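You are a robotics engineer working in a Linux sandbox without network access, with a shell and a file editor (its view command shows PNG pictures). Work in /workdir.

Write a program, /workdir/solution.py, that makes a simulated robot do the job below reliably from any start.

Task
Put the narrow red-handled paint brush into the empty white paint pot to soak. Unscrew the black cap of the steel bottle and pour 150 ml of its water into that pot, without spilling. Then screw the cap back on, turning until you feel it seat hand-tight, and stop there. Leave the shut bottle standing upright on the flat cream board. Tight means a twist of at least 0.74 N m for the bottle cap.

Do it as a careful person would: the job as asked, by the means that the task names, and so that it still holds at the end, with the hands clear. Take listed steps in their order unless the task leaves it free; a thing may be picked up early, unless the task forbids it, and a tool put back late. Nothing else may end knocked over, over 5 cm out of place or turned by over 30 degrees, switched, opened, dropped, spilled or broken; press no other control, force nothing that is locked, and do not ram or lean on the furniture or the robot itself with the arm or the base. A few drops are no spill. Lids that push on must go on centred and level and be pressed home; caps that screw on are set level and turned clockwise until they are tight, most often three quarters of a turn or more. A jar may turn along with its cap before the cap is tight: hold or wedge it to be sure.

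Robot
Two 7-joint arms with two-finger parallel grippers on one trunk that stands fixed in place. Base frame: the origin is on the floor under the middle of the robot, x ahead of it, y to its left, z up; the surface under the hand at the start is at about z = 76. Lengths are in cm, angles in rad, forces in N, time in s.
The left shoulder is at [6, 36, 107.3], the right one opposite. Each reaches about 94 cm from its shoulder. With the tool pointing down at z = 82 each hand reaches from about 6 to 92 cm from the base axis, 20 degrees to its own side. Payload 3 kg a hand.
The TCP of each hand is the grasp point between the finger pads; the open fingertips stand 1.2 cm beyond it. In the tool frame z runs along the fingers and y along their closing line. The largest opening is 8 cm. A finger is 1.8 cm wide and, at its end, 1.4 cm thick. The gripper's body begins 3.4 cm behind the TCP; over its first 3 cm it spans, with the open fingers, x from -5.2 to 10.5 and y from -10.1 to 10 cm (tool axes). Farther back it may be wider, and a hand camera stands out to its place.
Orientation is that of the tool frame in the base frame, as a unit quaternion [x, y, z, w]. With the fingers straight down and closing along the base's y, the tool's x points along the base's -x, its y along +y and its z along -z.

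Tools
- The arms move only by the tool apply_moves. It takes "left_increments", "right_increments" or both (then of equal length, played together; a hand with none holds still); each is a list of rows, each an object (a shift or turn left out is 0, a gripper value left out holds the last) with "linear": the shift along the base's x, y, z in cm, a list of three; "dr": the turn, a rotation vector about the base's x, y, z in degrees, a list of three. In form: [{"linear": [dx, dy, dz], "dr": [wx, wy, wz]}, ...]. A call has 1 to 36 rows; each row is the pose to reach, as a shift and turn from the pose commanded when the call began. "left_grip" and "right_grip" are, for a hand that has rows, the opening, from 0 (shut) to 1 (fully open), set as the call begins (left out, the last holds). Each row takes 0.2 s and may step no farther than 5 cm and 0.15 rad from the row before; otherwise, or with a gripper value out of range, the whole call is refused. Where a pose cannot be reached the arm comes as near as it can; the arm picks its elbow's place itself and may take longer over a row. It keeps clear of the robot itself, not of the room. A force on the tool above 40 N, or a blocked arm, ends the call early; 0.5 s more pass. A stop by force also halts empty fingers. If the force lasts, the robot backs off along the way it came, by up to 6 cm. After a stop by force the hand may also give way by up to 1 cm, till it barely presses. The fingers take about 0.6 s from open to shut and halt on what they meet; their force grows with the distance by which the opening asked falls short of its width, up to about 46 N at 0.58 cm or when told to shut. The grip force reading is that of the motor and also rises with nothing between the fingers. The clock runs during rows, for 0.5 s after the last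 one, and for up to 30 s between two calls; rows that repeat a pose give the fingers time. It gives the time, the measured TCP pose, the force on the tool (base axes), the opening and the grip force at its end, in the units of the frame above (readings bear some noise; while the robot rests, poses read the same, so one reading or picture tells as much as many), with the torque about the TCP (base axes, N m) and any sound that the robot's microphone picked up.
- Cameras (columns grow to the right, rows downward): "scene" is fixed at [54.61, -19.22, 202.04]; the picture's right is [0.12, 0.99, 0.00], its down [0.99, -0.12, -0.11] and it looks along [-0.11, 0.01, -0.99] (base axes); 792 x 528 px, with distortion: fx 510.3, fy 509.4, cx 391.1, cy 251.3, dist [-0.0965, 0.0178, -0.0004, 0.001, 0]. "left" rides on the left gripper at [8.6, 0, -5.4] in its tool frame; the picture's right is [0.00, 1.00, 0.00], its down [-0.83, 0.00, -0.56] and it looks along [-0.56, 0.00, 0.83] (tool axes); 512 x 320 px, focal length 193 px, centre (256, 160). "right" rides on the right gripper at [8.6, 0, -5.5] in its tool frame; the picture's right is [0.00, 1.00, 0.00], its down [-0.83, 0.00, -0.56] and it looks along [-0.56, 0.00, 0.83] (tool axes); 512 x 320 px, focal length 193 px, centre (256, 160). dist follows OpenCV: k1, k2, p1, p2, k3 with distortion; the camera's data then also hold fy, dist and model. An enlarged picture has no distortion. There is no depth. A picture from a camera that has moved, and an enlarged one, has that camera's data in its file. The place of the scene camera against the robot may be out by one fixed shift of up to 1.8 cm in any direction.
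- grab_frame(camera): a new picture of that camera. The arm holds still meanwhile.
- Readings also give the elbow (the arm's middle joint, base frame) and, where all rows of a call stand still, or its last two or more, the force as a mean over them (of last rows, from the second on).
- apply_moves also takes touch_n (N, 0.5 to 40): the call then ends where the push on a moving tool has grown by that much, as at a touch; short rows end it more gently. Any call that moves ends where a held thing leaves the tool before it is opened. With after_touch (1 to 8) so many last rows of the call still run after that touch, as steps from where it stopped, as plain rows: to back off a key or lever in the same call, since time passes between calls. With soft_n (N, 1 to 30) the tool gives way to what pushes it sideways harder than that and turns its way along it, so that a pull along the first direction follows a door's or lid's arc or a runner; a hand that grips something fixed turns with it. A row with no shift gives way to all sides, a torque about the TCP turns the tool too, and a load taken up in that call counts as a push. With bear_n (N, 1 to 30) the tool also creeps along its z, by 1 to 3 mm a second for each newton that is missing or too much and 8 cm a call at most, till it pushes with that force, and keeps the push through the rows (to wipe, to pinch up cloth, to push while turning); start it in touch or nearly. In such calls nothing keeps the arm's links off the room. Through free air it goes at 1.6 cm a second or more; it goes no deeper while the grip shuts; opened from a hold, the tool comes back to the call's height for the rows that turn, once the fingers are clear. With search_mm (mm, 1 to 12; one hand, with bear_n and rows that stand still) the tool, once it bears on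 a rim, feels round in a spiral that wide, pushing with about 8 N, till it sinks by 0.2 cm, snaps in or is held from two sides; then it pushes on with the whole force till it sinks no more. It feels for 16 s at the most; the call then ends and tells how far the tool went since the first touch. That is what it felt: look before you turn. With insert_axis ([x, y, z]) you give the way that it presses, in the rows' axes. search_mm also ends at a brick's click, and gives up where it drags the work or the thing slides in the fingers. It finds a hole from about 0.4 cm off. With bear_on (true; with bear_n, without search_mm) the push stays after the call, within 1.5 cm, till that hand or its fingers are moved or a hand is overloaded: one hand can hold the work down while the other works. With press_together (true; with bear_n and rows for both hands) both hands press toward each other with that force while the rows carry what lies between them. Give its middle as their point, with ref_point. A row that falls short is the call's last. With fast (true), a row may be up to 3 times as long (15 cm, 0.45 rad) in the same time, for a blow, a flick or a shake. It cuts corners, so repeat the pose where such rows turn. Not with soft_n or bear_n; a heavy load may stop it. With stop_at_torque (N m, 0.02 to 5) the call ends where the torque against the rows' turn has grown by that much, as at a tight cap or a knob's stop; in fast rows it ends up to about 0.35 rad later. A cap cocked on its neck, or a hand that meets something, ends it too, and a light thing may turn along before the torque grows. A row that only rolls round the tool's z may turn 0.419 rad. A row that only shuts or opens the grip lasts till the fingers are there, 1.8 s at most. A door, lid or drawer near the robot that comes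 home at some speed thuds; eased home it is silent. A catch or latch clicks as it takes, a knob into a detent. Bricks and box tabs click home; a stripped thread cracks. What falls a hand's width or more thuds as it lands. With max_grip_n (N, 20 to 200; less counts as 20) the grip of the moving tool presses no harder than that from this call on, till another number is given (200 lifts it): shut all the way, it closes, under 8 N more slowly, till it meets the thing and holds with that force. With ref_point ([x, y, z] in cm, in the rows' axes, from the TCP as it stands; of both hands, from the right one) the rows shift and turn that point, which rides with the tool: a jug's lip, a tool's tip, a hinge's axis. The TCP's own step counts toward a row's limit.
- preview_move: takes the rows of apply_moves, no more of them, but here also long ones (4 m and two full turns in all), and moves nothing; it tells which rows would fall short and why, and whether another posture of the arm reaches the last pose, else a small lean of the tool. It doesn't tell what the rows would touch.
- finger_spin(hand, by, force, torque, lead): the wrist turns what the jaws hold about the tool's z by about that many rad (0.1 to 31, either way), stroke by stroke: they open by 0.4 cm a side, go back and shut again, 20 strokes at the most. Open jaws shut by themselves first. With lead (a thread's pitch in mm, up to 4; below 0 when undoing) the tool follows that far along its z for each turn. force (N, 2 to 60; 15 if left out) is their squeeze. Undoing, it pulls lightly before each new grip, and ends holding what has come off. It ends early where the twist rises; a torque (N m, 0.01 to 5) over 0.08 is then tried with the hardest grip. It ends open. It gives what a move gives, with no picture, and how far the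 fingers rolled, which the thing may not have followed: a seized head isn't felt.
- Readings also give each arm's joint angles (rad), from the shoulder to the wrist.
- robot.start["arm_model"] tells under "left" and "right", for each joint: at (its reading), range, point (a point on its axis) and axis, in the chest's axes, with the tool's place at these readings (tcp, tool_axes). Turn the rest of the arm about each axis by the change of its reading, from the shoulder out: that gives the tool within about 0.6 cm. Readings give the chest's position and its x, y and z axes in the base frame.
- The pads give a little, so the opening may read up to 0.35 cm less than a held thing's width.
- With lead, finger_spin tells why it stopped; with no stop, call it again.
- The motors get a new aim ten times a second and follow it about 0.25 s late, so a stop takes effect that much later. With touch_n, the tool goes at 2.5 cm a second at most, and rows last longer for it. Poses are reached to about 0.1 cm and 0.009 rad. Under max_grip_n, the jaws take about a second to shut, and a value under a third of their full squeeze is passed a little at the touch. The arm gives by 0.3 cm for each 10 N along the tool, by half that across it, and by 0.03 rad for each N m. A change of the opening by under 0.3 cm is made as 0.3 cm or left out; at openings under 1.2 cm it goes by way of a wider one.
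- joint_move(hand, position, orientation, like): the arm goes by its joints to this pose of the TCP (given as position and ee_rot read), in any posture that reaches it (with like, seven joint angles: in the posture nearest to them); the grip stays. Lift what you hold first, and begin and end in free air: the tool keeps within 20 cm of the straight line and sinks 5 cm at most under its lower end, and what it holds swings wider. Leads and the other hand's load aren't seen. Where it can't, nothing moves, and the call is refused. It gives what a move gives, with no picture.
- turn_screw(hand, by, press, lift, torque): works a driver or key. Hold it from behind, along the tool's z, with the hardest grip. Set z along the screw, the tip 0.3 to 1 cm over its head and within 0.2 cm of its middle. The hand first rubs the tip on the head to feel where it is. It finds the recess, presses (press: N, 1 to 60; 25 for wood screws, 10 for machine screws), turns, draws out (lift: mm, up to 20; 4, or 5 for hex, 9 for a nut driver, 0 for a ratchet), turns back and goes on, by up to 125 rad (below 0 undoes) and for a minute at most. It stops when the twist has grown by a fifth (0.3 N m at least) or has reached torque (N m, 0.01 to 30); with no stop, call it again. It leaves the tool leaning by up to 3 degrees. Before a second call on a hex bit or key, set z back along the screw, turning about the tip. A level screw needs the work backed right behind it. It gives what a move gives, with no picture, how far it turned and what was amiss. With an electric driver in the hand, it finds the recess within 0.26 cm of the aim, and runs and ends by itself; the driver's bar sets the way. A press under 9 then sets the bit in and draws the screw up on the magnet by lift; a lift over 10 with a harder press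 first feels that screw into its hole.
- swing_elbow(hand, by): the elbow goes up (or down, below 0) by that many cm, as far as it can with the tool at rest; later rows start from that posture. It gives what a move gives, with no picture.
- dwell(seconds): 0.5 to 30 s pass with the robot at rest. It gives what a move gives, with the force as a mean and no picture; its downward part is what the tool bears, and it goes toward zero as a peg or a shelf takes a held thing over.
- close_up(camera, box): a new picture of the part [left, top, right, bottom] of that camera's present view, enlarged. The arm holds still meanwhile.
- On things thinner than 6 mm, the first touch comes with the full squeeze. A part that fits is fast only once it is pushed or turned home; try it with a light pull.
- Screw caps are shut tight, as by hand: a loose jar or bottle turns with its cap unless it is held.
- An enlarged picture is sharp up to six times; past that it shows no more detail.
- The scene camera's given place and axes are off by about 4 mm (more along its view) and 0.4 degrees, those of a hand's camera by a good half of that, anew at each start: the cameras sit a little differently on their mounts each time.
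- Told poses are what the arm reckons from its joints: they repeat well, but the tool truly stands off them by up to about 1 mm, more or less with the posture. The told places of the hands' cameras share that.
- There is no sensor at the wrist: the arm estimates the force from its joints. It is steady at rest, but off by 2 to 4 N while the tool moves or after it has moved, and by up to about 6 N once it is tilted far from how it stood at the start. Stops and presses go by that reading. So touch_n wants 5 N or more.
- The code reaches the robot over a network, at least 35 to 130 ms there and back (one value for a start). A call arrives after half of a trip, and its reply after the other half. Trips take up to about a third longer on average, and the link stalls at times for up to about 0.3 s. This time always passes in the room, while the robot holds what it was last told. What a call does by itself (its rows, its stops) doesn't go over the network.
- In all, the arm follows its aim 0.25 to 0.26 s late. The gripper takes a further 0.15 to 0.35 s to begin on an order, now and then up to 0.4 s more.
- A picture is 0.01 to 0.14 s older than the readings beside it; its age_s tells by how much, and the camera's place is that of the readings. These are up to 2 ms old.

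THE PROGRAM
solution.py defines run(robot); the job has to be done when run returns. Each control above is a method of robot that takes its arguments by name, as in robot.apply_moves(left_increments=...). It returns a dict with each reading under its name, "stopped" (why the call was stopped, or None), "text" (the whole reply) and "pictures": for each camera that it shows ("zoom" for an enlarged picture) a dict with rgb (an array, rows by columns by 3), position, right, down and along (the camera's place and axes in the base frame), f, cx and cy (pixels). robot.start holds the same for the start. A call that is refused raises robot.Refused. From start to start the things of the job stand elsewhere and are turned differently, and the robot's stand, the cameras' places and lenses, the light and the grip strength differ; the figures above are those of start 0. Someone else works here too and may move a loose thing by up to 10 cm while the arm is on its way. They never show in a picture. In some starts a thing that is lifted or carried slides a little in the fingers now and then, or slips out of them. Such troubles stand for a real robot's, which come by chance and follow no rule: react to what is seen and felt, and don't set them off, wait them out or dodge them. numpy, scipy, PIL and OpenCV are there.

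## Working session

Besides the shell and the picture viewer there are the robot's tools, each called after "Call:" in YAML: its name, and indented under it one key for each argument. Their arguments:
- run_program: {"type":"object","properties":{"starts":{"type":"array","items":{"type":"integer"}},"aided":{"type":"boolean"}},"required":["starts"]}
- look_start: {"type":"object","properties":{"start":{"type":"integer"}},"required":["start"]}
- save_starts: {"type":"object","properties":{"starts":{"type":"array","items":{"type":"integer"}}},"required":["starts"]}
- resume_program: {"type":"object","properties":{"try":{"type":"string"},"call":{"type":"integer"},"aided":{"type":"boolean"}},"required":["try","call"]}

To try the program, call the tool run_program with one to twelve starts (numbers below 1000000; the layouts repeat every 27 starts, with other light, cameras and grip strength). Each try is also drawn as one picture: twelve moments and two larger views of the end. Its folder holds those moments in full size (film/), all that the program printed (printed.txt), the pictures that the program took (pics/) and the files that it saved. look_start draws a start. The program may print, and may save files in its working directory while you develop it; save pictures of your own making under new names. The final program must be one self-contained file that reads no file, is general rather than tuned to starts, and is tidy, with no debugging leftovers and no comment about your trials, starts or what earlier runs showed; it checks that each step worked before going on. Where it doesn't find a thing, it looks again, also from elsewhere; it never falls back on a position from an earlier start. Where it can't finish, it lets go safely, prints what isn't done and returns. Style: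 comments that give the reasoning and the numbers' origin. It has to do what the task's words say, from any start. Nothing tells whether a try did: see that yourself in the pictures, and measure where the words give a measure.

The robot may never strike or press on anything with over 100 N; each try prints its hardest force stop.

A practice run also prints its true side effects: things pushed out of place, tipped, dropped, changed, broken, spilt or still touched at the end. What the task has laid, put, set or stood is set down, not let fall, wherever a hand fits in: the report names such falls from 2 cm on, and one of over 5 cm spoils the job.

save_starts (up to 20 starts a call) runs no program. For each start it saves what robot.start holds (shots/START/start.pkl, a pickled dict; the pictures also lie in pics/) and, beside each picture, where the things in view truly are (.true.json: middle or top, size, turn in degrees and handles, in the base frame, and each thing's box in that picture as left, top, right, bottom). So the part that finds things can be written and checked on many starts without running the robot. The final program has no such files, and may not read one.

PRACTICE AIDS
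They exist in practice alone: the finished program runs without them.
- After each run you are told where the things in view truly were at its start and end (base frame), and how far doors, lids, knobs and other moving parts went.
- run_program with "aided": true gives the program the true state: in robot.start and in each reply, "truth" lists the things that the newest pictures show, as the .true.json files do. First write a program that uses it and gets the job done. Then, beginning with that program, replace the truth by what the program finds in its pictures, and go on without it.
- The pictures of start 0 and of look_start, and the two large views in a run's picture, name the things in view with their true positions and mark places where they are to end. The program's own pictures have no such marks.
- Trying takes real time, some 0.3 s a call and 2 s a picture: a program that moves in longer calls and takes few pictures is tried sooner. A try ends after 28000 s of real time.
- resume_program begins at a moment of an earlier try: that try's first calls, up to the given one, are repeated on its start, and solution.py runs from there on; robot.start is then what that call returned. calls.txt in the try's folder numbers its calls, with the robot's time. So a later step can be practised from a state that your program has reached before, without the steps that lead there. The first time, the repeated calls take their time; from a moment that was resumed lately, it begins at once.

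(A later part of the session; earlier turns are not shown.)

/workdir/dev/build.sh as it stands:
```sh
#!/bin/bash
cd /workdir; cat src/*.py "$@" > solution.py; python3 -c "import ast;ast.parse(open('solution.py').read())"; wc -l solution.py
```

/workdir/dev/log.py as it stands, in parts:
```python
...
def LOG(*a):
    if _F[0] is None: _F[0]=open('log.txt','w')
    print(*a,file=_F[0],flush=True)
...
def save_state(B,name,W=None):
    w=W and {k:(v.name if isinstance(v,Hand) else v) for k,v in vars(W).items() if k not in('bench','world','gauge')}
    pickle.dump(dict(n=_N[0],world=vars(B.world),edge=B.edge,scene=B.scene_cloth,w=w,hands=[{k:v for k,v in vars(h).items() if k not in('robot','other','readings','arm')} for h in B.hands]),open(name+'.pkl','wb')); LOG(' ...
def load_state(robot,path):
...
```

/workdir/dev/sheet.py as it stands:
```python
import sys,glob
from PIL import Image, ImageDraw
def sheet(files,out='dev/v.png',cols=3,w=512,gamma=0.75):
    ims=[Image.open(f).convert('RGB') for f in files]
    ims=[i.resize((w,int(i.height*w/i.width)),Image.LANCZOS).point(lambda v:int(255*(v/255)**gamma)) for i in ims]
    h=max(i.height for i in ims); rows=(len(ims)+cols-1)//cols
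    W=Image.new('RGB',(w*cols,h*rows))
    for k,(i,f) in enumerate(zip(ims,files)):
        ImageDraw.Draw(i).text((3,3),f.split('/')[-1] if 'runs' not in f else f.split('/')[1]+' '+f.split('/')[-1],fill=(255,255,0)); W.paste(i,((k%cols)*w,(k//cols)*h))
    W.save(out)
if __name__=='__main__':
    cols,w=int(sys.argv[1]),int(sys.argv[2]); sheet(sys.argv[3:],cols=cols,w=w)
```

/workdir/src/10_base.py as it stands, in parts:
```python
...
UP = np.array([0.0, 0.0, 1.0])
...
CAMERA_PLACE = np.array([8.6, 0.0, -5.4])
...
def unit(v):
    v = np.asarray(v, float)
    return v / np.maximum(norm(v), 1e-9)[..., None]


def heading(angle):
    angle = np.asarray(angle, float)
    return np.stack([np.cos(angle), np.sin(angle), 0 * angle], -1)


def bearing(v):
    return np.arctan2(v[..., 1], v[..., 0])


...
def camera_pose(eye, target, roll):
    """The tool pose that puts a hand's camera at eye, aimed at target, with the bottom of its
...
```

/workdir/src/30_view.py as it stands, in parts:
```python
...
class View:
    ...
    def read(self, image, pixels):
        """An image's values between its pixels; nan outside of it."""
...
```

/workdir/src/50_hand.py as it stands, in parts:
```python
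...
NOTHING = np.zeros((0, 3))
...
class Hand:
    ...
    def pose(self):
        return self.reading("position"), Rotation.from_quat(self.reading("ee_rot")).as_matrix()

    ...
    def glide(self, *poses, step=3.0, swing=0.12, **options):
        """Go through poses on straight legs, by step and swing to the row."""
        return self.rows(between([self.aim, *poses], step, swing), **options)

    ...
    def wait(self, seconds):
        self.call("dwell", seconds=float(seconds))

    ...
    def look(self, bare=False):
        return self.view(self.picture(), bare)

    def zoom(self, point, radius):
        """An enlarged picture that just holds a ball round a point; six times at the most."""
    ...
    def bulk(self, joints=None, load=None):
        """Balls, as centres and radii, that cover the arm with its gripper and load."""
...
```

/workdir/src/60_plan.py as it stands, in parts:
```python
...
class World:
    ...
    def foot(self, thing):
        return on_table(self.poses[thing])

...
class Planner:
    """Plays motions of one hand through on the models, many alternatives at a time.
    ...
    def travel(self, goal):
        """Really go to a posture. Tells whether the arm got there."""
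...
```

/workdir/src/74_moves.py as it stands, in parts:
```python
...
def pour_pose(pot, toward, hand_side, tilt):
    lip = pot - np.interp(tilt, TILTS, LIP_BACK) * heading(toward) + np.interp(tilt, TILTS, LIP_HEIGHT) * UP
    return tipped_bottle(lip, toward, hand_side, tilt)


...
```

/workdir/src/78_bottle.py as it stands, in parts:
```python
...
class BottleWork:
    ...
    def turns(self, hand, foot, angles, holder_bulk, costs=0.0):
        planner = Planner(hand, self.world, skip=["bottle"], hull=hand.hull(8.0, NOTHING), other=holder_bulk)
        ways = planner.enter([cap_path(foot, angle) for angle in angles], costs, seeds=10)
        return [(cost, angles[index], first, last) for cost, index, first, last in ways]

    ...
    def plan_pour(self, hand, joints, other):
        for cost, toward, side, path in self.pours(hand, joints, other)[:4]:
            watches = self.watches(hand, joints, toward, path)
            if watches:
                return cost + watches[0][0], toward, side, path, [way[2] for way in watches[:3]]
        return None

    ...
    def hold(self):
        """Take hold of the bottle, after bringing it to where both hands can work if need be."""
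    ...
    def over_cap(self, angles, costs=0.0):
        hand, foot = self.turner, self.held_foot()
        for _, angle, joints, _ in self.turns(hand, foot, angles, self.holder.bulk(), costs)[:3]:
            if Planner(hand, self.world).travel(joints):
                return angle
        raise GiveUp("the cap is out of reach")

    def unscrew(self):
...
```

View /workdir/runs/017_start5/film.png

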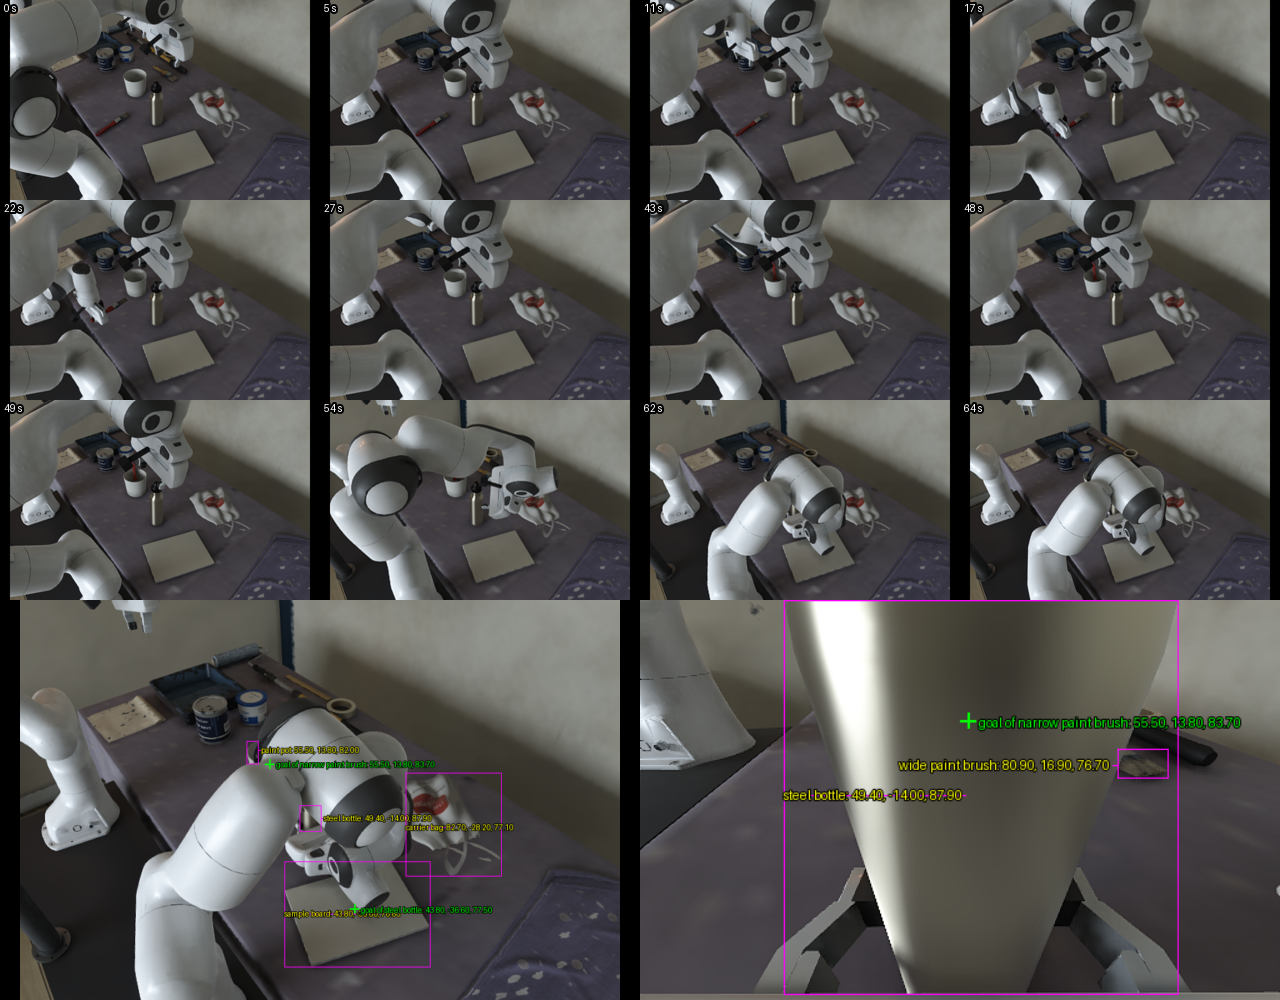

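```bash
cd /workdir && python3 - <<'E'
s=open('src/78_bottle.py').read()
s=s.replace("self.turns(hand, foot, angles, self.holder.bulk(), costs)[:3]","self.turns(hand, foot, angles, self.holder.bulk(load=NOTHING), costs)[:3]")
open('src/78_bottle.py','w').write(s)
E
cat > dev/t3.py <<'E'
def run(robot):
    B,W=load_state(robot,'/workdir/runs/017_start5/hold.pkl')
    try:
        W.unscrew(); save_state(B,'open',W)
        H,T=W.holder,W.turner
        plan=W.plan_pour(H,H.joints,(NOTHING,[]))
        Planner(T,B.world).travel(plan[4][0]); T.look(); T.zoom(B.world.foot('pot')+6*UP,9); T.zoom(B.world.foot('pot')+1*UP,6)
        H.glide(*plan[3][:4],step=2.5,swing=0.1); H.glide(*plan[3][4:6],step=2.5,swing=0.1); T.look(); T.zoom(B.world.foot('pot')+6*UP,9)
        W.plan=plan; save_state(B,'pour',W)
    except GiveUp as e: print('GIVEUP',e)
E
dev/build.sh dev/log.py dev/t3.py
```

```text
1615 solution.py
```

Call:
resume_program:
  try: "runs/017_start5"
  call: 41
  aided: true

```text
start 5: the program ran to its end; ended at 129 s after 35 calls; force stops 0; side effects: flask tipped; flask is still touched; flask/cap is still touched; picture: runs/018_start5/film.png
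truly, at the start (base frame, cm): narrow paint brush middle [29.8, -1.5, 76.7], turned 7.0 degrees; paint pot middle [55.5, 13.8, 82.0], turned -60.0 degrees; steel bottle middle [49.5, -14.0, 87.9], turned 73.0 degrees; sample board middle [43.8, -36.6, 76.6], turned -110.0 degrees; bottle cap middle [49.7, -13.4, 100.5], turned 73.0 degrees
truly, at the end (base frame, cm): narrow paint brush middle [56.4, 15.8, 84.6], turned -121.0 degrees; paint pot middle [55.5, 13.8, 82.0], turned -60.0 degrees; steel bottle middle [65.5, 5.0, 97.4], turned 50.0 degrees; sample board middle [43.8, -36.6, 76.6], turned -110.0 degrees; bottle cap middle [46.2, 15.1, 102.7], turned 169.0 degrees; wide paint brush middle [80.9, 16.9, 76.7], turned -86.0 degrees; tin lid middle [54.0, 48.0, 88.8], turned -75.0 degrees; pole grip middle [92.5, 25.0, 77.9], slid to -0.0 (shut 0.0, open 36.0); carrier bag middle [82.7, -28.2, 77.1]; navy paint tin middle [54.0, 48.0, 82.2], turned -75.0 degrees
truly, parts that move: pole grip slides from 0 (shut) to 360 (open) mm: -0 at the start, -0 to -0 on the way, -0 at the end
```

```bash
cd /workdir && cut -c1-230 runs/018_start5/log.txt; ls runs/018_start5/pics | grep png; python3 dev/sheet.py 3 512 runs/018_start5/pics/*.png
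```

```text
#42 joint t65.8 l [46.99, 11.4, 123.28] F [1.4, 0.1, 0.6] M [0.01, 0.18, -0.03] w 8.0 q [0.68, -0.23, -0.21, 1.91, 0.19, 1.52, -0.54] 
#43 joint t67.6 l [49.43, -13.98, 108.72] F [1.9, -1.0, 0.2] M [0.2, 0.34, 0.01] w 8.0 q [1.18, 0.37, -0.39, 1.56, 0.15, 1.24, -1.33] 
  <over_cap 0.2s (4.1887902047863905)
#44 pic left
cap [ 49.4  -13.93  75.97] [ 49.5  -14.05  75.97] 0.3702659606933594 1.308996938995747
#45 joint t68.9 l [49.37, -13.97, 108.78] F [1.1, -1.1, -1.1] M [0.23, 0.28, -0.08] w 8.0 q [1.34, 0.4, -0.58, 1.56, 0.22, 1.25, -1.11] 
  <over_cap 0.1s (4.4505895925855405)
#46 apply t70.3 l [49.55, -13.97, 102.79] F [0.8, -0.5, 0.5] M [0.2, 0.12, -0.14] w 8.0 q [1.31, 0.44, -0.55, 1.65, 0.25, 1.12, -1.14] 
#47 apply t72.5 l [49.53, -14.06, 99.78] F [1.5, -0.4, 0.4] M [0.2, 0.11, 0.03] w 8.0 q [1.3, 0.47, -0.52, 1.68, 0.27, 1.06, -1.15] {'touch_n': 8.0}
#48 apply t74.6 l [49.48, -14.03, 99.76] F [0.6, -0.2, 0.1] M [0.17, 0.07, 0.01] w 4.95 q [1.3, 0.47, -0.52, 1.69, 0.27, 1.06, -1.15] {'left_grip': 0.0}
#49 apply t77.2 l [49.49, -14.0, 99.79] F [1.4, 0.7, 0.1] M [0.19, 0.09, -1.17] w 4.95 q [1.36, 0.48, -0.6, 1.68, 0.31, 1.07, -0.8] 
#50 apply t81.7 l [49.52, -13.98, 99.95] F [-2.0, 3.8, 1.2] M [0.1, 0.32, -0.22] w 4.95 q [1.7, 0.7, -1.06, 1.65, 0.64, 1.19, 1.79] 
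#51 apply t83.3 l [49.56, -14.05, 100.0] F [0.5, 0.5, 0.0] M [-0.07, 0.2, -0.14] w 7.95 q [1.7, 0.7, -1.06, 1.66, 0.64, 1.18, 1.79] {'left_grip': 1.0}
#52 apply t84.3 l [49.51, -14.01, 102.43] F [-0.1, -0.2, -0.3] M [0.04, -0.01, -0.08] w 7.95 q [1.71, 0.66, -1.08, 1.63, 0.61, 1.22, 1.81] 
#53 apply t86.5 l [49.56, -14.05, 102.44] F [1.6, -0.5, 0.7] M [0.09, 0.12, -0.05] w 7.95 q [1.34, 0.45, -0.57, 1.65, 0.27, 1.13, -1.15] 
#54 apply t87.7 l [49.57, -14.05, 100.02] F [0.6, -0.4, 0.4] M [0.05, 0.14, -0.13] w 7.95 q [1.33, 0.48, -0.56, 1.68, 0.28, 1.08, -1.15] 
#55 apply t89.7 l [49.48, -14.04, 100.0] F [-1.1, 0.1, 2.5] M [0.07, 0.08, -0.12] w 4.95 q [1.33, 0.47, -0.56, 1.68, 0.28, 1.08, -1.15] {'left_grip': 0.0}
#56 apply t92.3 l [49.49, -14.02, 100.02] F [0.7, -0.7, 1.9] M [0.25, 0.15, -0.16] w 4.95 q [1.36, 0.48, -0.6, 1.68, 0.31, 1.08, -0.77] 
#57 apply t96.9 l [49.52, -13.96, 100.24] F [-0.7, 4.1, 4.1] M [0.44, 0.22, -0.16] w 4.95 q [1.7, 0.7, -1.07, 1.65, 0.65, 1.2, 1.79] 
#58 apply t99.7 l [49.52, -13.88, 100.21] F [0.8, -0.5, -0.3] M [0.06, 0.12, -0.02] w 8.0 q [1.7, 0.7, -1.07, 1.66, 0.65, 1.19, 1.79] {'left_grip': 1.0}
#59 apply t100.7 l [49.5, -14.01, 102.71] F [1.1, -1.1, -0.6] M [0.13, 0.15, -0.21] w 8.0 q [1.71, 0.67, -1.09, 1.62, 0.62, 1.23, 1.8] 
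#60 apply t102.9 l [49.51, -14.06, 102.73] F [0.4, 0.9, 1.5] M [0.02, 0.1, -0.17] w 8.0 q [1.34, 0.45, -0.58, 1.64, 0.27, 1.13, -1.15] 
#61 apply t104.1 l [49.54, -14.0, 100.18] F [1.6, -0.5, 1.5] M [0.11, 0.21, 0.01] w 8.0 q [1.33, 0.47, -0.56, 1.68, 0.28, 1.08, -1.16] 
#62 apply t105.7 l [49.52, -14.02, 100.15] F [0.1, -0.1, 1.0] M [0.1, 0.17, -0.05] w 4.95 q [1.33, 0.47, -0.56, 1.68, 0.28, 1.08, -1.16] {'left_grip': 0.0}
#63 apply t108.2 l [49.53, -14.02, 100.16] F [0.2, -1.1, 0.7] M [0.2, 0.15, -0.04] w 4.95 q [1.36, 0.48, -0.6, 1.68, 0.31, 1.08, -0.77] 
#64 apply t112.8 l [49.55, -13.98, 100.21] F [1.1, 0.7, 2.1] M [0.35, 0.18, -0.13] w 4.95 q [1.7, 0.7, -1.07, 1.65, 0.65, 1.19, 1.79] 
#65 apply t115.4 l [49.51, -14.01, 101.69] F [1.8, -0.7, -0.5] M [0.14, 0.24, -0.17] w 4.95 q [1.7, 0.68, -1.08, 1.64, 0.63, 1.22, 1.79] {'touch_n': 8.0}
#66 apply t117.0 l [49.51, -14.05, 106.25] F [2.1, -0.1, -1.1] M [0.16, 0.27, -0.12] w 4.95 q [1.72, 0.65, -1.13, 1.57, 0.6, 1.31, 1.82] 
STATE open 66
#67 joint t119.0 l [52.73, -5.11, 107.16] F [1.0, -0.9, -0.1] M [0.17, 0.08, -0.12] w 4.95 q [1.53, 0.43, -0.97, 1.68, 0.4, 1.31, 1.67] 
#68 joint t121.1 l [49.72, 14.6, 103.29] F [1.5, -1.3, -0.1] M [0.15, 0.17, -0.11] w 4.95 q [0.88, -0.21, -0.41, 2.42, -0.16, 0.81, 0.83] 
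#69 joint t122.2 l [47.11, 14.97, 102.26] F [2.2, -0.3, 1.1] M [0.25, 0.39, -0.18] w 4.95 q [0.86, -0.33, -0.39, 2.62, -0.39, 0.58, 0.61] 
#70 pic left
#71 pic left
#72 pic left
#73 apply t126.1 r [69.54, 1.1, 87.74] F [-0.8, 0.8, -3.9] M [-0.02, 0.16, -0.23] w 6.42 q [-0.08, 0.84, 0.55, 1.84, 2.47, 0.92, -0.02] 
#74 apply t128.7 r [66.96, 3.26, 95.55] F [-0.5, 0.5, -4.1] M [0.16, 0.17, -0.24] w 6.42 q [0.08, 0.58, 0.44, 1.97, 2.62, 0.9, -0.78] 
#75 pic left
#76 pic left
STATE pour 76
055_zoom.png
088_left.png
089_zoom.png
090_zoom.png
094_left.png
095_zoom.png
```

View /workdir/dev/v.png

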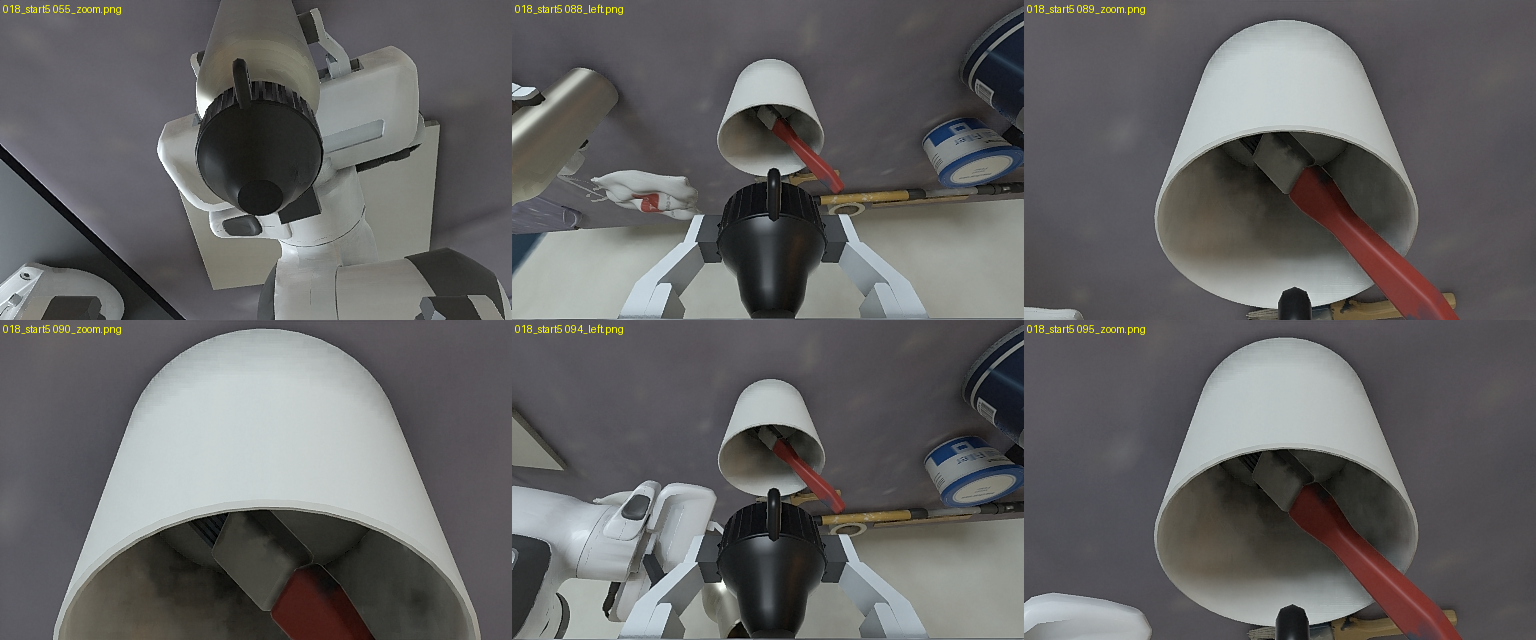

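```bash
cd /workdir && cat > dev/t3.py <<'E'
def run(robot):
    B,W=load_state(robot,'/workdir/runs/018_start5/pour.pkl')
    H,T=W.holder,W.turner; pot=B.world.foot('pot'); _,toward,side,path,ws=W.plan
    LOG(toward,side,T.pose,pot,B.world.handle)
    P=Planner(T,B.world)
    eye=T.pose[0]+T.pose[1]@CAMERA_PLACE; s=bearing(eye-pot)
    def wp(off,roll,reach):
        eye = pot + reach * (np.sin(off) * heading(s) + np.cos(off) * UP)
        along = unit(pot + 5 * UP - eye)
        down = unit(np.cross(along, np.cross(heading(s + roll) - 0.3 * UP, along)))
        return camera_pose(eye, eye + along + 0.25 * down, s + roll)
    LOG(s,wp(0.56,np.pi,34))
    T.glide(wp(0.42,np.pi,38))
    T.zoom(pot+5*UP,7)
    H.glide(*[pour_pose(pot,toward,side,np.radians(a)) for a in (60,70,78)],step=2,swing=0.06)
    for a in (80,82,84,85,86,87,88,89,90,91,92):
        H.glide(pour_pose(pot,toward,side,np.radians(a)),swing=0.01)
        H.wait(3)
        LOG('tilt',a,np.degrees(np.arccos(H.pose[1][2,0])))
        T.zoom(pot+5*UP,7)
    T.look()
E
dev/build.sh dev/log.py dev/t3.py
```

```text
1626 solution.py
```

Call:
resume_program:
  try: "runs/018_start5"
  call: 76
  aided: true

```text
start 5: the program ran to its end; ended at 185 s after 37 calls; force stops 0; side effects: flask tipped; spilled 12 ml or g; flask is still touched; flask/cap is still touched; something was spilt; picture: runs/019_start5/film.png
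truly, at the start (base frame, cm): narrow paint brush middle [29.8, -1.5, 76.7], turned 7.0 degrees; paint pot middle [55.5, 13.8, 82.0], turned -60.0 degrees; steel bottle middle [49.5, -14.0, 87.9], turned 73.0 degrees; sample board middle [43.8, -36.6, 76.6], turned -110.0 degrees; bottle cap middle [49.7, -13.4, 100.5], turned 73.0 degrees
truly, at the end (base frame, cm): narrow paint brush middle [56.4, 15.8, 84.6], turned -121.0 degrees; paint pot middle [55.5, 13.8, 82.0], turned -60.0 degrees; steel bottle middle [69.3, 1.4, 92.8], turned 50.0 degrees; sample board middle [43.8, -36.6, 76.6], turned -110.0 degrees; bottle cap middle [48.2, 14.7, 107.1], turned 169.0 degrees; wide paint brush middle [80.9, 16.9, 76.7], turned -86.0 degrees; carrier bag middle [82.7, -28.2, 77.1]; pole grip middle [92.5, 25.0, 77.9], slid to -0.0 (shut 0.0, open 36.0); tin lid middle [54.0, 48.0, 88.8], turned -75.0 degrees; navy paint tin middle [54.0, 48.0, 82.2], turned -75.0 degrees
truly, parts that move: pole grip slides from 0 (shut) to 360 (open) mm: -0 at the start, -0 to -0 on the way, -0 at the end
```

```bash
cd /workdir; grep -E "tilt|^\S+ \S+ \(" runs/019_start5/log.txt | cut -c1-200; head -8 runs/019_start5/log.txt | cut -c1-200; python3 dev/sheet.py 4 400 $(ls runs/019_start5/pics/*zoom.png | tail -12)
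```

```text
2.443460952792061 -1 (array([ 47.15,  14.97, 102.23]), array([[-0.94,  0.18,  0.29],
tilt 80 80.01050924751041
tilt 82 81.89484723511276
tilt 84 83.84268764838092
tilt 85 85.10478420394021
tilt 86 85.97640785770793
tilt 87 86.84849738047184
tilt 88 87.86823165303709
tilt 89 88.81615039908336
tilt 90 89.99312292471461
tilt 91 90.78898110353302
tilt 92 91.9944642007764
2.443460952792061 -1 (array([ 47.15,  14.97, 102.23]), array([[-0.94,  0.18,  0.29],
       [ 0.17,  0.98, -0.05],
       [-0.29,  0.  , -0.96]])) [55.23 13.54 76.  ] [[-2.12 -3.97  0.9 ]
 [ 4.75  8.88 16.98]]
2.9660148798400443 (array([ 47.1 ,  14.98, 102.16]), array([[-0.94,  0.17,  0.29],
       [ 0.17,  0.98, -0.05],
       [-0.29,  0.  , -0.96]]))
#77 apply t130.0 l [49.12, 14.6, 106.46] F [0.3, -0.7, 0.4] M [0.2, 0.23, -0.17] w 4.95 q [0.92, -0.28, -0.44, 2.4, -0.2, 0.88, 0.43] 
```

View /workdir/dev/v.png

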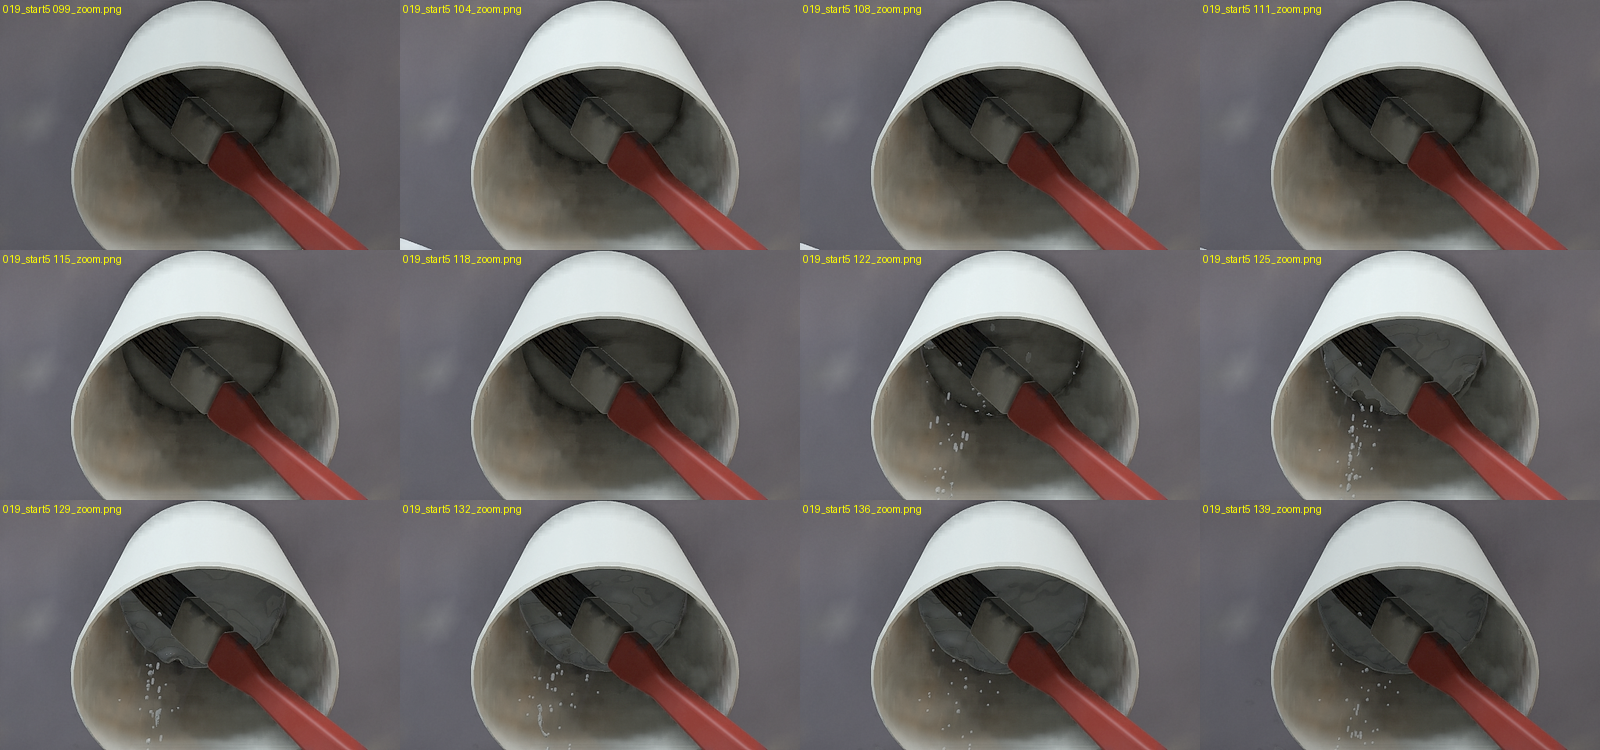

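```bash
cd /workdir && ls runs/019_start5/film runs/019_start5/ ; python3 dev/sheet.py 2 780 $(ls runs/019_start5/pics/*left.png | tail -1) $(ls runs/019_start5/film/* | grep png | tail -3)
```

```text
runs/019_start5/:
calls.txt
film
film.png
log.txt
pics
printed.txt
solution.py
start.pkl

runs/019_start5/film:
00_62s.png
01_68s.png
02_82s.png
03_88s.png
04_103s.png
05_113s.png
06_126s.png
07_134s.png
08_152s.png
09_162s.png
10_180s.png
11_185s.png
```

View /workdir/dev/v.png

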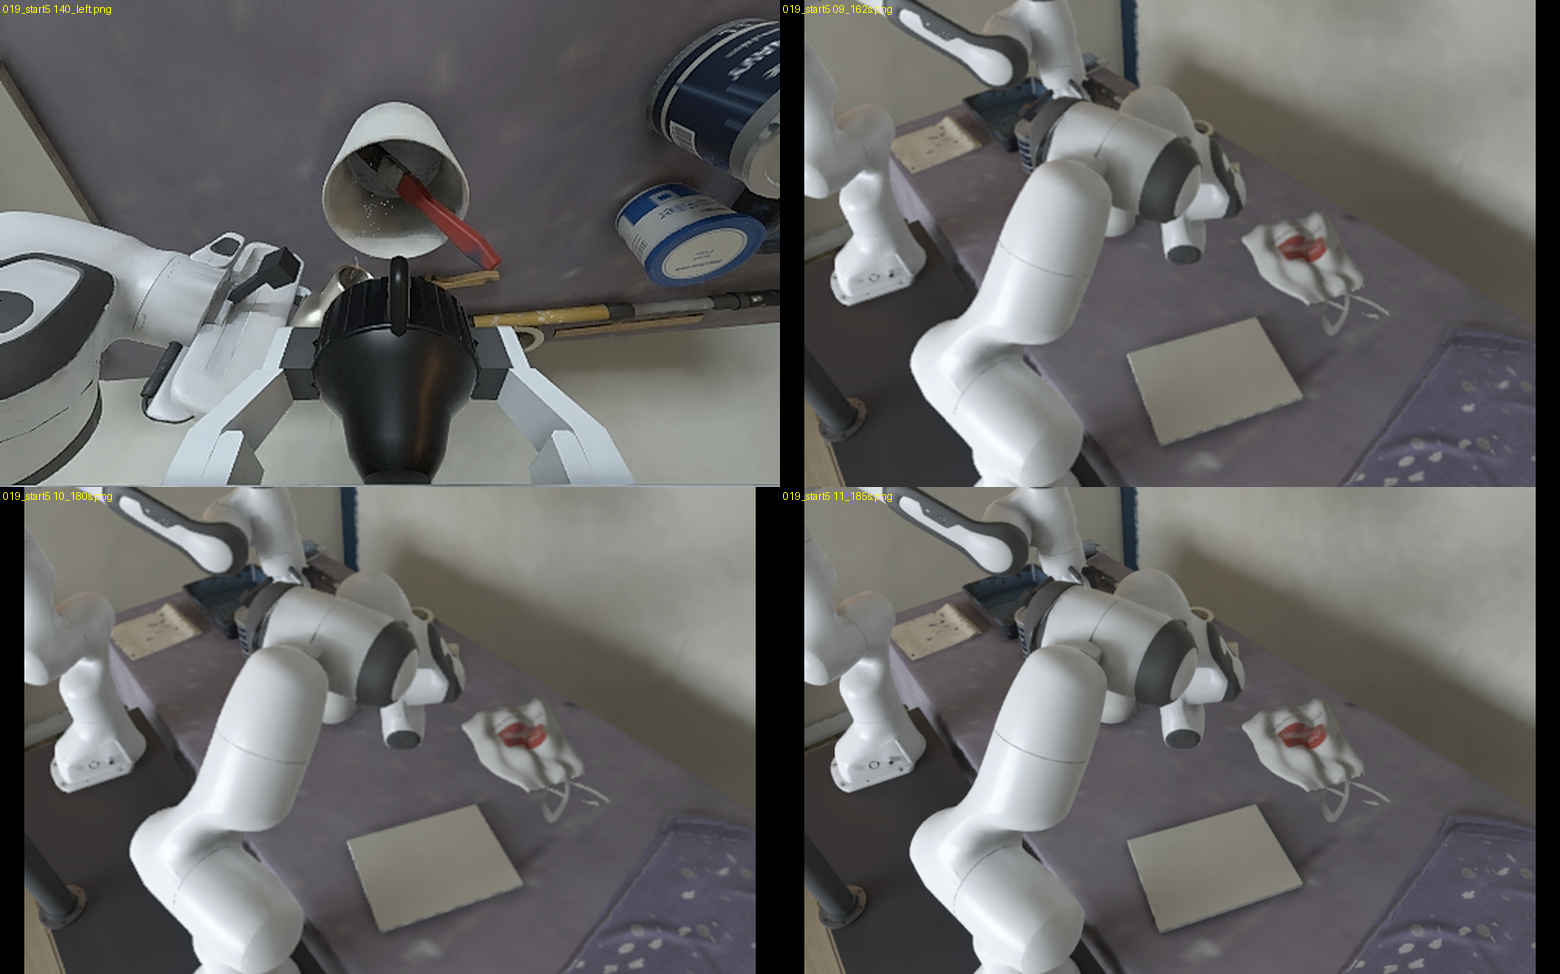

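```bash
cd /workdir && python3 dev/sheet.py 2 780 runs/019_start5/pics/{122,125,132,139}_zoom.png; cat dev/e5.py; cat runs/009_start5/printed.txt | cut -c1-160 | tail -30
```

```text
def run(robot):
    B=Bot(robot); T=B.truth(); b=np.array([49.5,-14,0]); pot=np.array([55.5,13.8,0])
    p,R=B.pose('left')
    B.move('left',p+[0,0,12],turn(UP,-1.5)@R)
    # look down the neck
    B.move('left',b+[8.6,0,115],down(0)); B.pic('left'); B.zoom_at('left',b+[0,0,99],30)
    B.move('left',pot+[0,10,115],down(0))
    pr,Rr=B.pose('right')
    def weigh():
        for k in range(2):
            B.move('right',pr+[0,0,8],Rr); B.call('dwell',hand='right',seconds=2) if 0 else print('   W up',B.call('dwell',quiet=True,seconds=2)['right_mean force'],B.last['right_moment'])
            B.move('right',pr+[0,0,4],Rr); print('   W down',B.call('dwell',quiet=True,seconds=2)['right_mean force'],B.last['right_moment'])
    weigh()
    az=np.radians(75); Rr=side(az)
    side_=-Rr[:,1]   # pour to the left of the tool
    # left camera views the pot from the far side
    B.move('left',pot+[0,0,104]+heading(az)*7,down(az-np.pi))
    B.pic('left'); B.zoom_at('left',pot+[0,0,80],70)
    lip=np.array([13.3,-1.9,0.3])
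    def pose(th):
        R=Rr@turn([0,0,1],-th); h=88+1.5+(4*np.cos(th)+1.2)/max(np.sin(th),.3) if th>.6 else 0
        P=pot-side_*2.7+[0,0,h]; p=P-R@lip
        return p,R
    p,R=pose(np.radians(40))
    B.move('right',pr+[0,0,14],Rr)
    B.move('right',[p[0],p[1],100],Rr,step=2); B.move('right',p,R,step=1,rstep=.06)
    for th in range(45,92,3):
        B.move('right',*pose(np.radians(th)),rstep=.03)
        r=B.call('dwell',quiet=True,seconds=2); print('   TH',th,r['right_mean force'],r['right_moment'],[l for l in r['text'].split('\n') if not l.startswith(('left','right','chest','time'))],[t for t in r['truth'] if t['name'] in('steel bottle',)])
        B.zoom_at('left',pot+[0,0,84],80)
    B.path('right',[pose(np.radians(t)) for t in range(88,39,-4)],rstep=.08)
    B.move('right',[p[0],p[1],100],Rr,step=1,rstep=.08); B.move('right',pr+[0,0,14],Rr,step=2); B.move('right',pr+[0,0,4],Rr)
    weigh()
    B.move('left',pot+[0,0,98],down(0)); B.pic('left'); B.zoom_at('left',pot+[0,0,79],50)
    print(B.last['truth'])
44 apply_moves t 165.4 right [70.68, 9.39, 89.29] F [-1.4, -0.6, -4.7] None M [0.13, 0.14, -0.29] w 6.42 55.6 q [0.41, 0.89, 0.058, 1.548, 2.133, 1.101, -0.653]
   TH 69 [-1.25, -0.05, -5.2] [0.23, 0.13, -0.32] ['stops so far: 1, the hardest at 54 N'] [{'name': 'steel bottle', 'centre': [69.8, 10.0, 89.6], 'size': [6.6,
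47 apply_moves t 169.0 right [70.78, 9.36, 89.77] F [-1.7, 0.9, -4.5] None M [0.13, 0.18, -0.41] w 6.42 55.9 q [0.431, 0.881, 0.028, 1.552, 2.147, 1.112, -0.693
   TH 72 [-1.83, 0.87, -4.77] [0.13, 0.15, -0.45] ['stops so far: 1, the hardest at 54 N'] [{'name': 'steel bottle', 'centre': [69.9, 9.9, 90.0], 'size': [6.6, 
50 apply_moves t 172.6 right [70.89, 9.3, 90.2] F [-1.2, 0.3, -3.7] None M [0.05, 0.05, -0.29] w 6.42 55.6 q [0.436, 0.873, 0.021, 1.553, 2.143, 1.108, -0.738] 
   TH 75 [-1.63, -0.34, -3.53] [0.02, 0.05, -0.34] ['stops so far: 1, the hardest at 54 N'] [{'name': 'steel bottle', 'centre': [69.9, 9.9, 90.4], 'size': [6.6,
53 apply_moves t 176.3 right [70.93, 9.3, 90.74] F [-0.3, 1.0, -6.0] None M [0.26, 0.05, -0.33] w 6.42 55.5 q [0.44, 0.864, 0.017, 1.559, 2.147, 1.11, -0.785]  
   TH 78 [-0.52, 0.94, -5.9] [0.27, 0.04, -0.36] ['stops so far: 1, the hardest at 54 N'] [{'name': 'steel bottle', 'centre': [70.0, 9.9, 90.9], 'size': [6.6, 6
56 apply_moves t 179.9 right [70.93, 9.3, 91.12] F [-0.7, 0.1, -6.3] None M [0.39, -0.03, -0.33] w 6.42 56.0 q [0.443, 0.855, 0.012, 1.562, 2.149, 1.108, -0.833
   TH 81 [-0.57, 0.17, -6.33] [0.39, -0.02, -0.33] ['stops so far: 1, the hardest at 54 N'] [{'name': 'steel bottle', 'centre': [70.0, 9.9, 91.2], 'size': [6.6,
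59 apply_moves t 183.6 right [70.97, 9.28, 91.61] F [-0.4, 0.5, -5.9] None M [0.25, 0.02, -0.33] w 6.42 55.8 q [0.45, 0.841, 0.007, 1.567, 2.145, 1.1, -0.874]  
   TH 84 [-0.55, 0.46, -5.77] [0.26, 0.02, -0.34] ['stops so far: 1, the hardest at 54 N'] [{'name': 'steel bottle', 'centre': [70.0, 9.8, 91.6], 'size': [6.6, 
62 apply_moves t 187.2 right [70.91, 9.32, 92.1] F [0.1, 0.5, -5.4] None M [0.21, -0.03, -0.32] w 6.42 55.5 q [0.452, 0.834, 0.005, 1.574, 2.152, 1.108, -0.927]
   TH 87 [0.11, 0.53, -5.45] [0.21, -0.03, -0.31] ['stops so far: 1, the hardest at 54 N'] [{'name': 'steel bottle', 'centre': [69.9, 9.9, 92.1], 'size': [6.6, 
65 apply_moves t 190.9 right [70.88, 9.3, 92.63] F [-0.3, 0.6, -4.2] None M [0.13, 0.1, -0.3] w 6.42 56.2 q [0.457, 0.822, -0.002, 1.58, 2.152, 1.101, -0.976]  
   TH 90 [-0.49, 0.81, -4.25] [0.18, 0.1, -0.29] ['stops so far: 1, the hardest at 54 N'] [{'name': 'steel bottle', 'centre': [69.9, 9.9, 92.6], 'size': [6.6, 6
68 apply_moves t 196.7 right [67.63, 10.21, 87.16] F [-0.8, 0.1, -4.7] None M [0.33, 0.06, -0.29] w 6.42 56.1 q [0.387, 0.883, 0.117, 1.623, 2.15, 1.098, -0.237
69 apply_moves t 199.9 right [67.72, 10.13, 99.98] F [-0.9, 0.3, -4.9] None M [0.18, 0.12, -0.38] w 6.42 55.6 q [0.305, 0.634, 0.227, 1.717, 2.072, 0.97, 0.59] 
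70 apply_moves t 203.7 right [49.42, -14.4, 100.43] F [-1.2, 0.5, -3.7] None M [0.26, 0.23, -0.22] w 6.42 55.7 q [-0.014, 0.031, 0.091, 2.625, 1.866, 1.405, 0.4
71 apply_moves t 205.1 right [49.4, -14.42, 90.51] F [-0.2, -0.6, -4.0] None M [0.04, -0.01, 0.11] w 6.42 55.6 q [0.024, 0.344, 0.035, 2.541, 1.874, 1.471, 0.23
72 apply_moves t 206.0 right [49.39, -14.4, 94.4] F [-1.2, 0.2, -3.3] None M [0.04, 0.13, -0.35] w 6.42 56.1 q [0.024, 0.216, 0.042, 2.583, 1.873, 1.447, 0.318]
   W up [-1.52, 0.11, -2.94] [0.02, 0.15, -0.36]
74 apply_moves t 209.6 right [49.41, -14.42, 90.48] F [-0.3, 0.7, -3.7] None M [0.03, 0.23, -0.15] w 6.42 56.0 q [0.019, 0.346, 0.04, 2.541, 1.874, 1.471, 0.236
   W down [-0.26, 0.94, -3.84] [0.04, 0.2, -0.2]
76 apply_moves t 213.1 right [49.39, -14.42, 94.48] F [-0.5, 0.2, -4.3] None M [0.03, -0.02, -0.32] w 6.42 56.0 q [0.019, 0.215, 0.047, 2.585, 1.873, 1.445, 0.3
   W up [-0.54, 0.05, -4.27] [0.02, -0.02, -0.33]
78 apply_moves t 216.7 right [49.43, -14.42, 90.48] F [-1.5, 1.0, -3.2] None M [-0.05, 0.13, -0.25] w 6.42 55.6 q [0.016, 0.346, 0.045, 2.541, 1.873, 1.47, 0.23
   W down [-1.66, 1.2, -3.44] [-0.05, 0.11, -0.28]
80 apply_moves t 223.2 left [55.54, 13.69, 97.92] F [1.2, -1.5, 0.4] None M [0.12, 0.18, 0.06] w 5.0 55.7 q [0.525, 0.098, -0.103, 2.199, 0.016, 0.843, 0.405]  
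[{'name': 'narrow paint brush', 'centre': [29.8, -1.5, 76.7], 'size': [21.7, 2.6, 1.5], 'yaw': 7.0, 'tilt': 0, 'foot_top_z': [76.0, 77.5]}, {'name': 'paint pot'
```

View /workdir/dev/v.png

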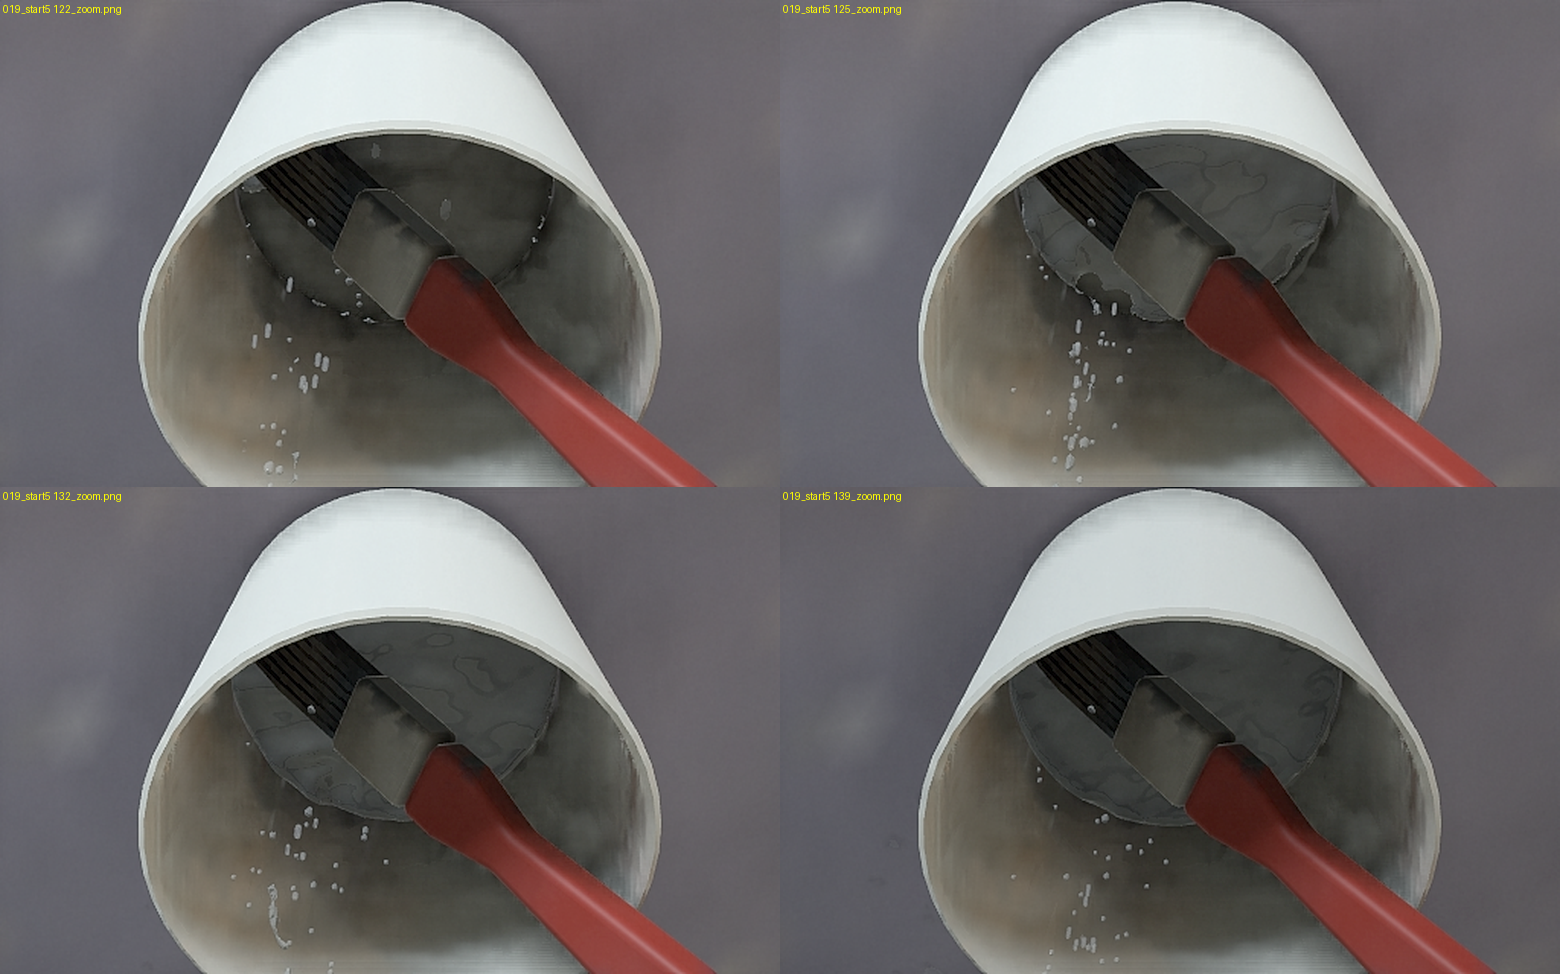

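```bash
cd /workdir && ls -l --time-style=full-iso runs/019_start5/ runs/019_start5/pics/*.png runs/018_start5/log.txt | awk '{print $7,$9}' | cut -c1-8,19-; cat runs/019_start5/calls.txt | tail -5
```

```text
21:44:19 runs/018_start5/log.txt
00:00:00 runs/019_start5/pics/097_zoom.png
00:00:00 runs/019_start5/pics/099_zoom.png
00:00:00 runs/019_start5/pics/104_zoom.png
00:00:00 runs/019_start5/pics/108_zoom.png
00:00:00 runs/019_start5/pics/111_zoom.png
00:00:00 runs/019_start5/pics/115_zoom.png
00:00:00 runs/019_start5/pics/118_zoom.png
00:00:00 runs/019_start5/pics/122_zoom.png
00:00:00 runs/019_start5/pics/125_zoom.png
00:00:00 runs/019_start5/pics/129_zoom.png
00:00:00 runs/019_start5/pics/132_zoom.png
00:00:00 runs/019_start5/pics/136_zoom.png
00:00:00 runs/019_start5/pics/139_zoom.png
00:00:00 runs/019_start5/pics/140_left.png
 
 
 
00:00:00 calls.txt
22:10:24 film
00:00:00 film.png
22:07:32 log.txt
22:07:32 pics
21:46:08 printed.txt
21:46:08 solution.py
21:50:05 start.pkl
109 180.5 s close_up
110 181.5 s apply_moves
111 185.1 s dwell
112 185.2 s close_up
113 185.3 s grab_frame
```

```bash
cd /workdir && for d in runs/009_start5 runs/016_start2 runs/016_start5 runs/017_start5 runs/017_start0 runs/018_start5; do echo $d; ls -l --time-style=full-iso $d | awk '$7!~/^00:00:00/{print substr($7,1,8),$9}' | sort | tr '\n' ';'; echo; done; nproc; ps aux --sort=-%cpu | head -5 | cut -c1-150
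```

```text
runs/009_start5
 ;20:17:39 solution.py;20:33:55 pics;20:33:55 printed.txt;20:34:44 film;
runs/016_start2
 ;21:24:18 solution.py;21:24:19 printed.txt;21:27:10 pics;21:27:11 brush.pkl;21:27:11 log.txt;21:27:22 film;
runs/016_start5
 ;21:24:18 solution.py;21:24:19 printed.txt;21:25:58 brush.pkl;21:25:58 log.txt;21:25:58 pics;21:26:09 film;
runs/017_start5
 ;21:34:30 solution.py;21:34:31 start.pkl;21:36:13 brush.pkl;21:36:32 pics;21:36:42 hold.pkl;21:36:42 log.txt;21:36:42 printed.txt;21:37:19 film;
runs/017_start0
 ;21:34:30 solution.py;21:34:31 start.pkl;21:36:19 brush.pkl;21:36:41 pics;21:36:52 hold.pkl;21:36:52 log.txt;21:36:52 printed.txt;21:37:30 film;
runs/018_start5
 ;21:38:29 printed.txt;21:38:29 solution.py;21:40:27 start.pkl;21:43:28 open.pkl;21:44:19 log.txt;21:44:19 pics;21:44:19 pour.pkl;21:45:10 film;
2
USER       PID %CPU %MEM    VSZ   RSS TTY      STAT START   TIME COMMAND
root         1  0.2  0.3  65336 13044 ?        S<Ll 19:30   0:32 /process_api --firecracker-init --addr 0.0.0.0:2024 --max-ws-buffer-size 32768 --bloc
root      3733  0.1  0.0      0     0 ?        I    22:35   0:00 [kdamond.0]
root      3731  0.0  0.0      0     0 ?        I    22:35   0:00 [kworker/0:0-events]
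```

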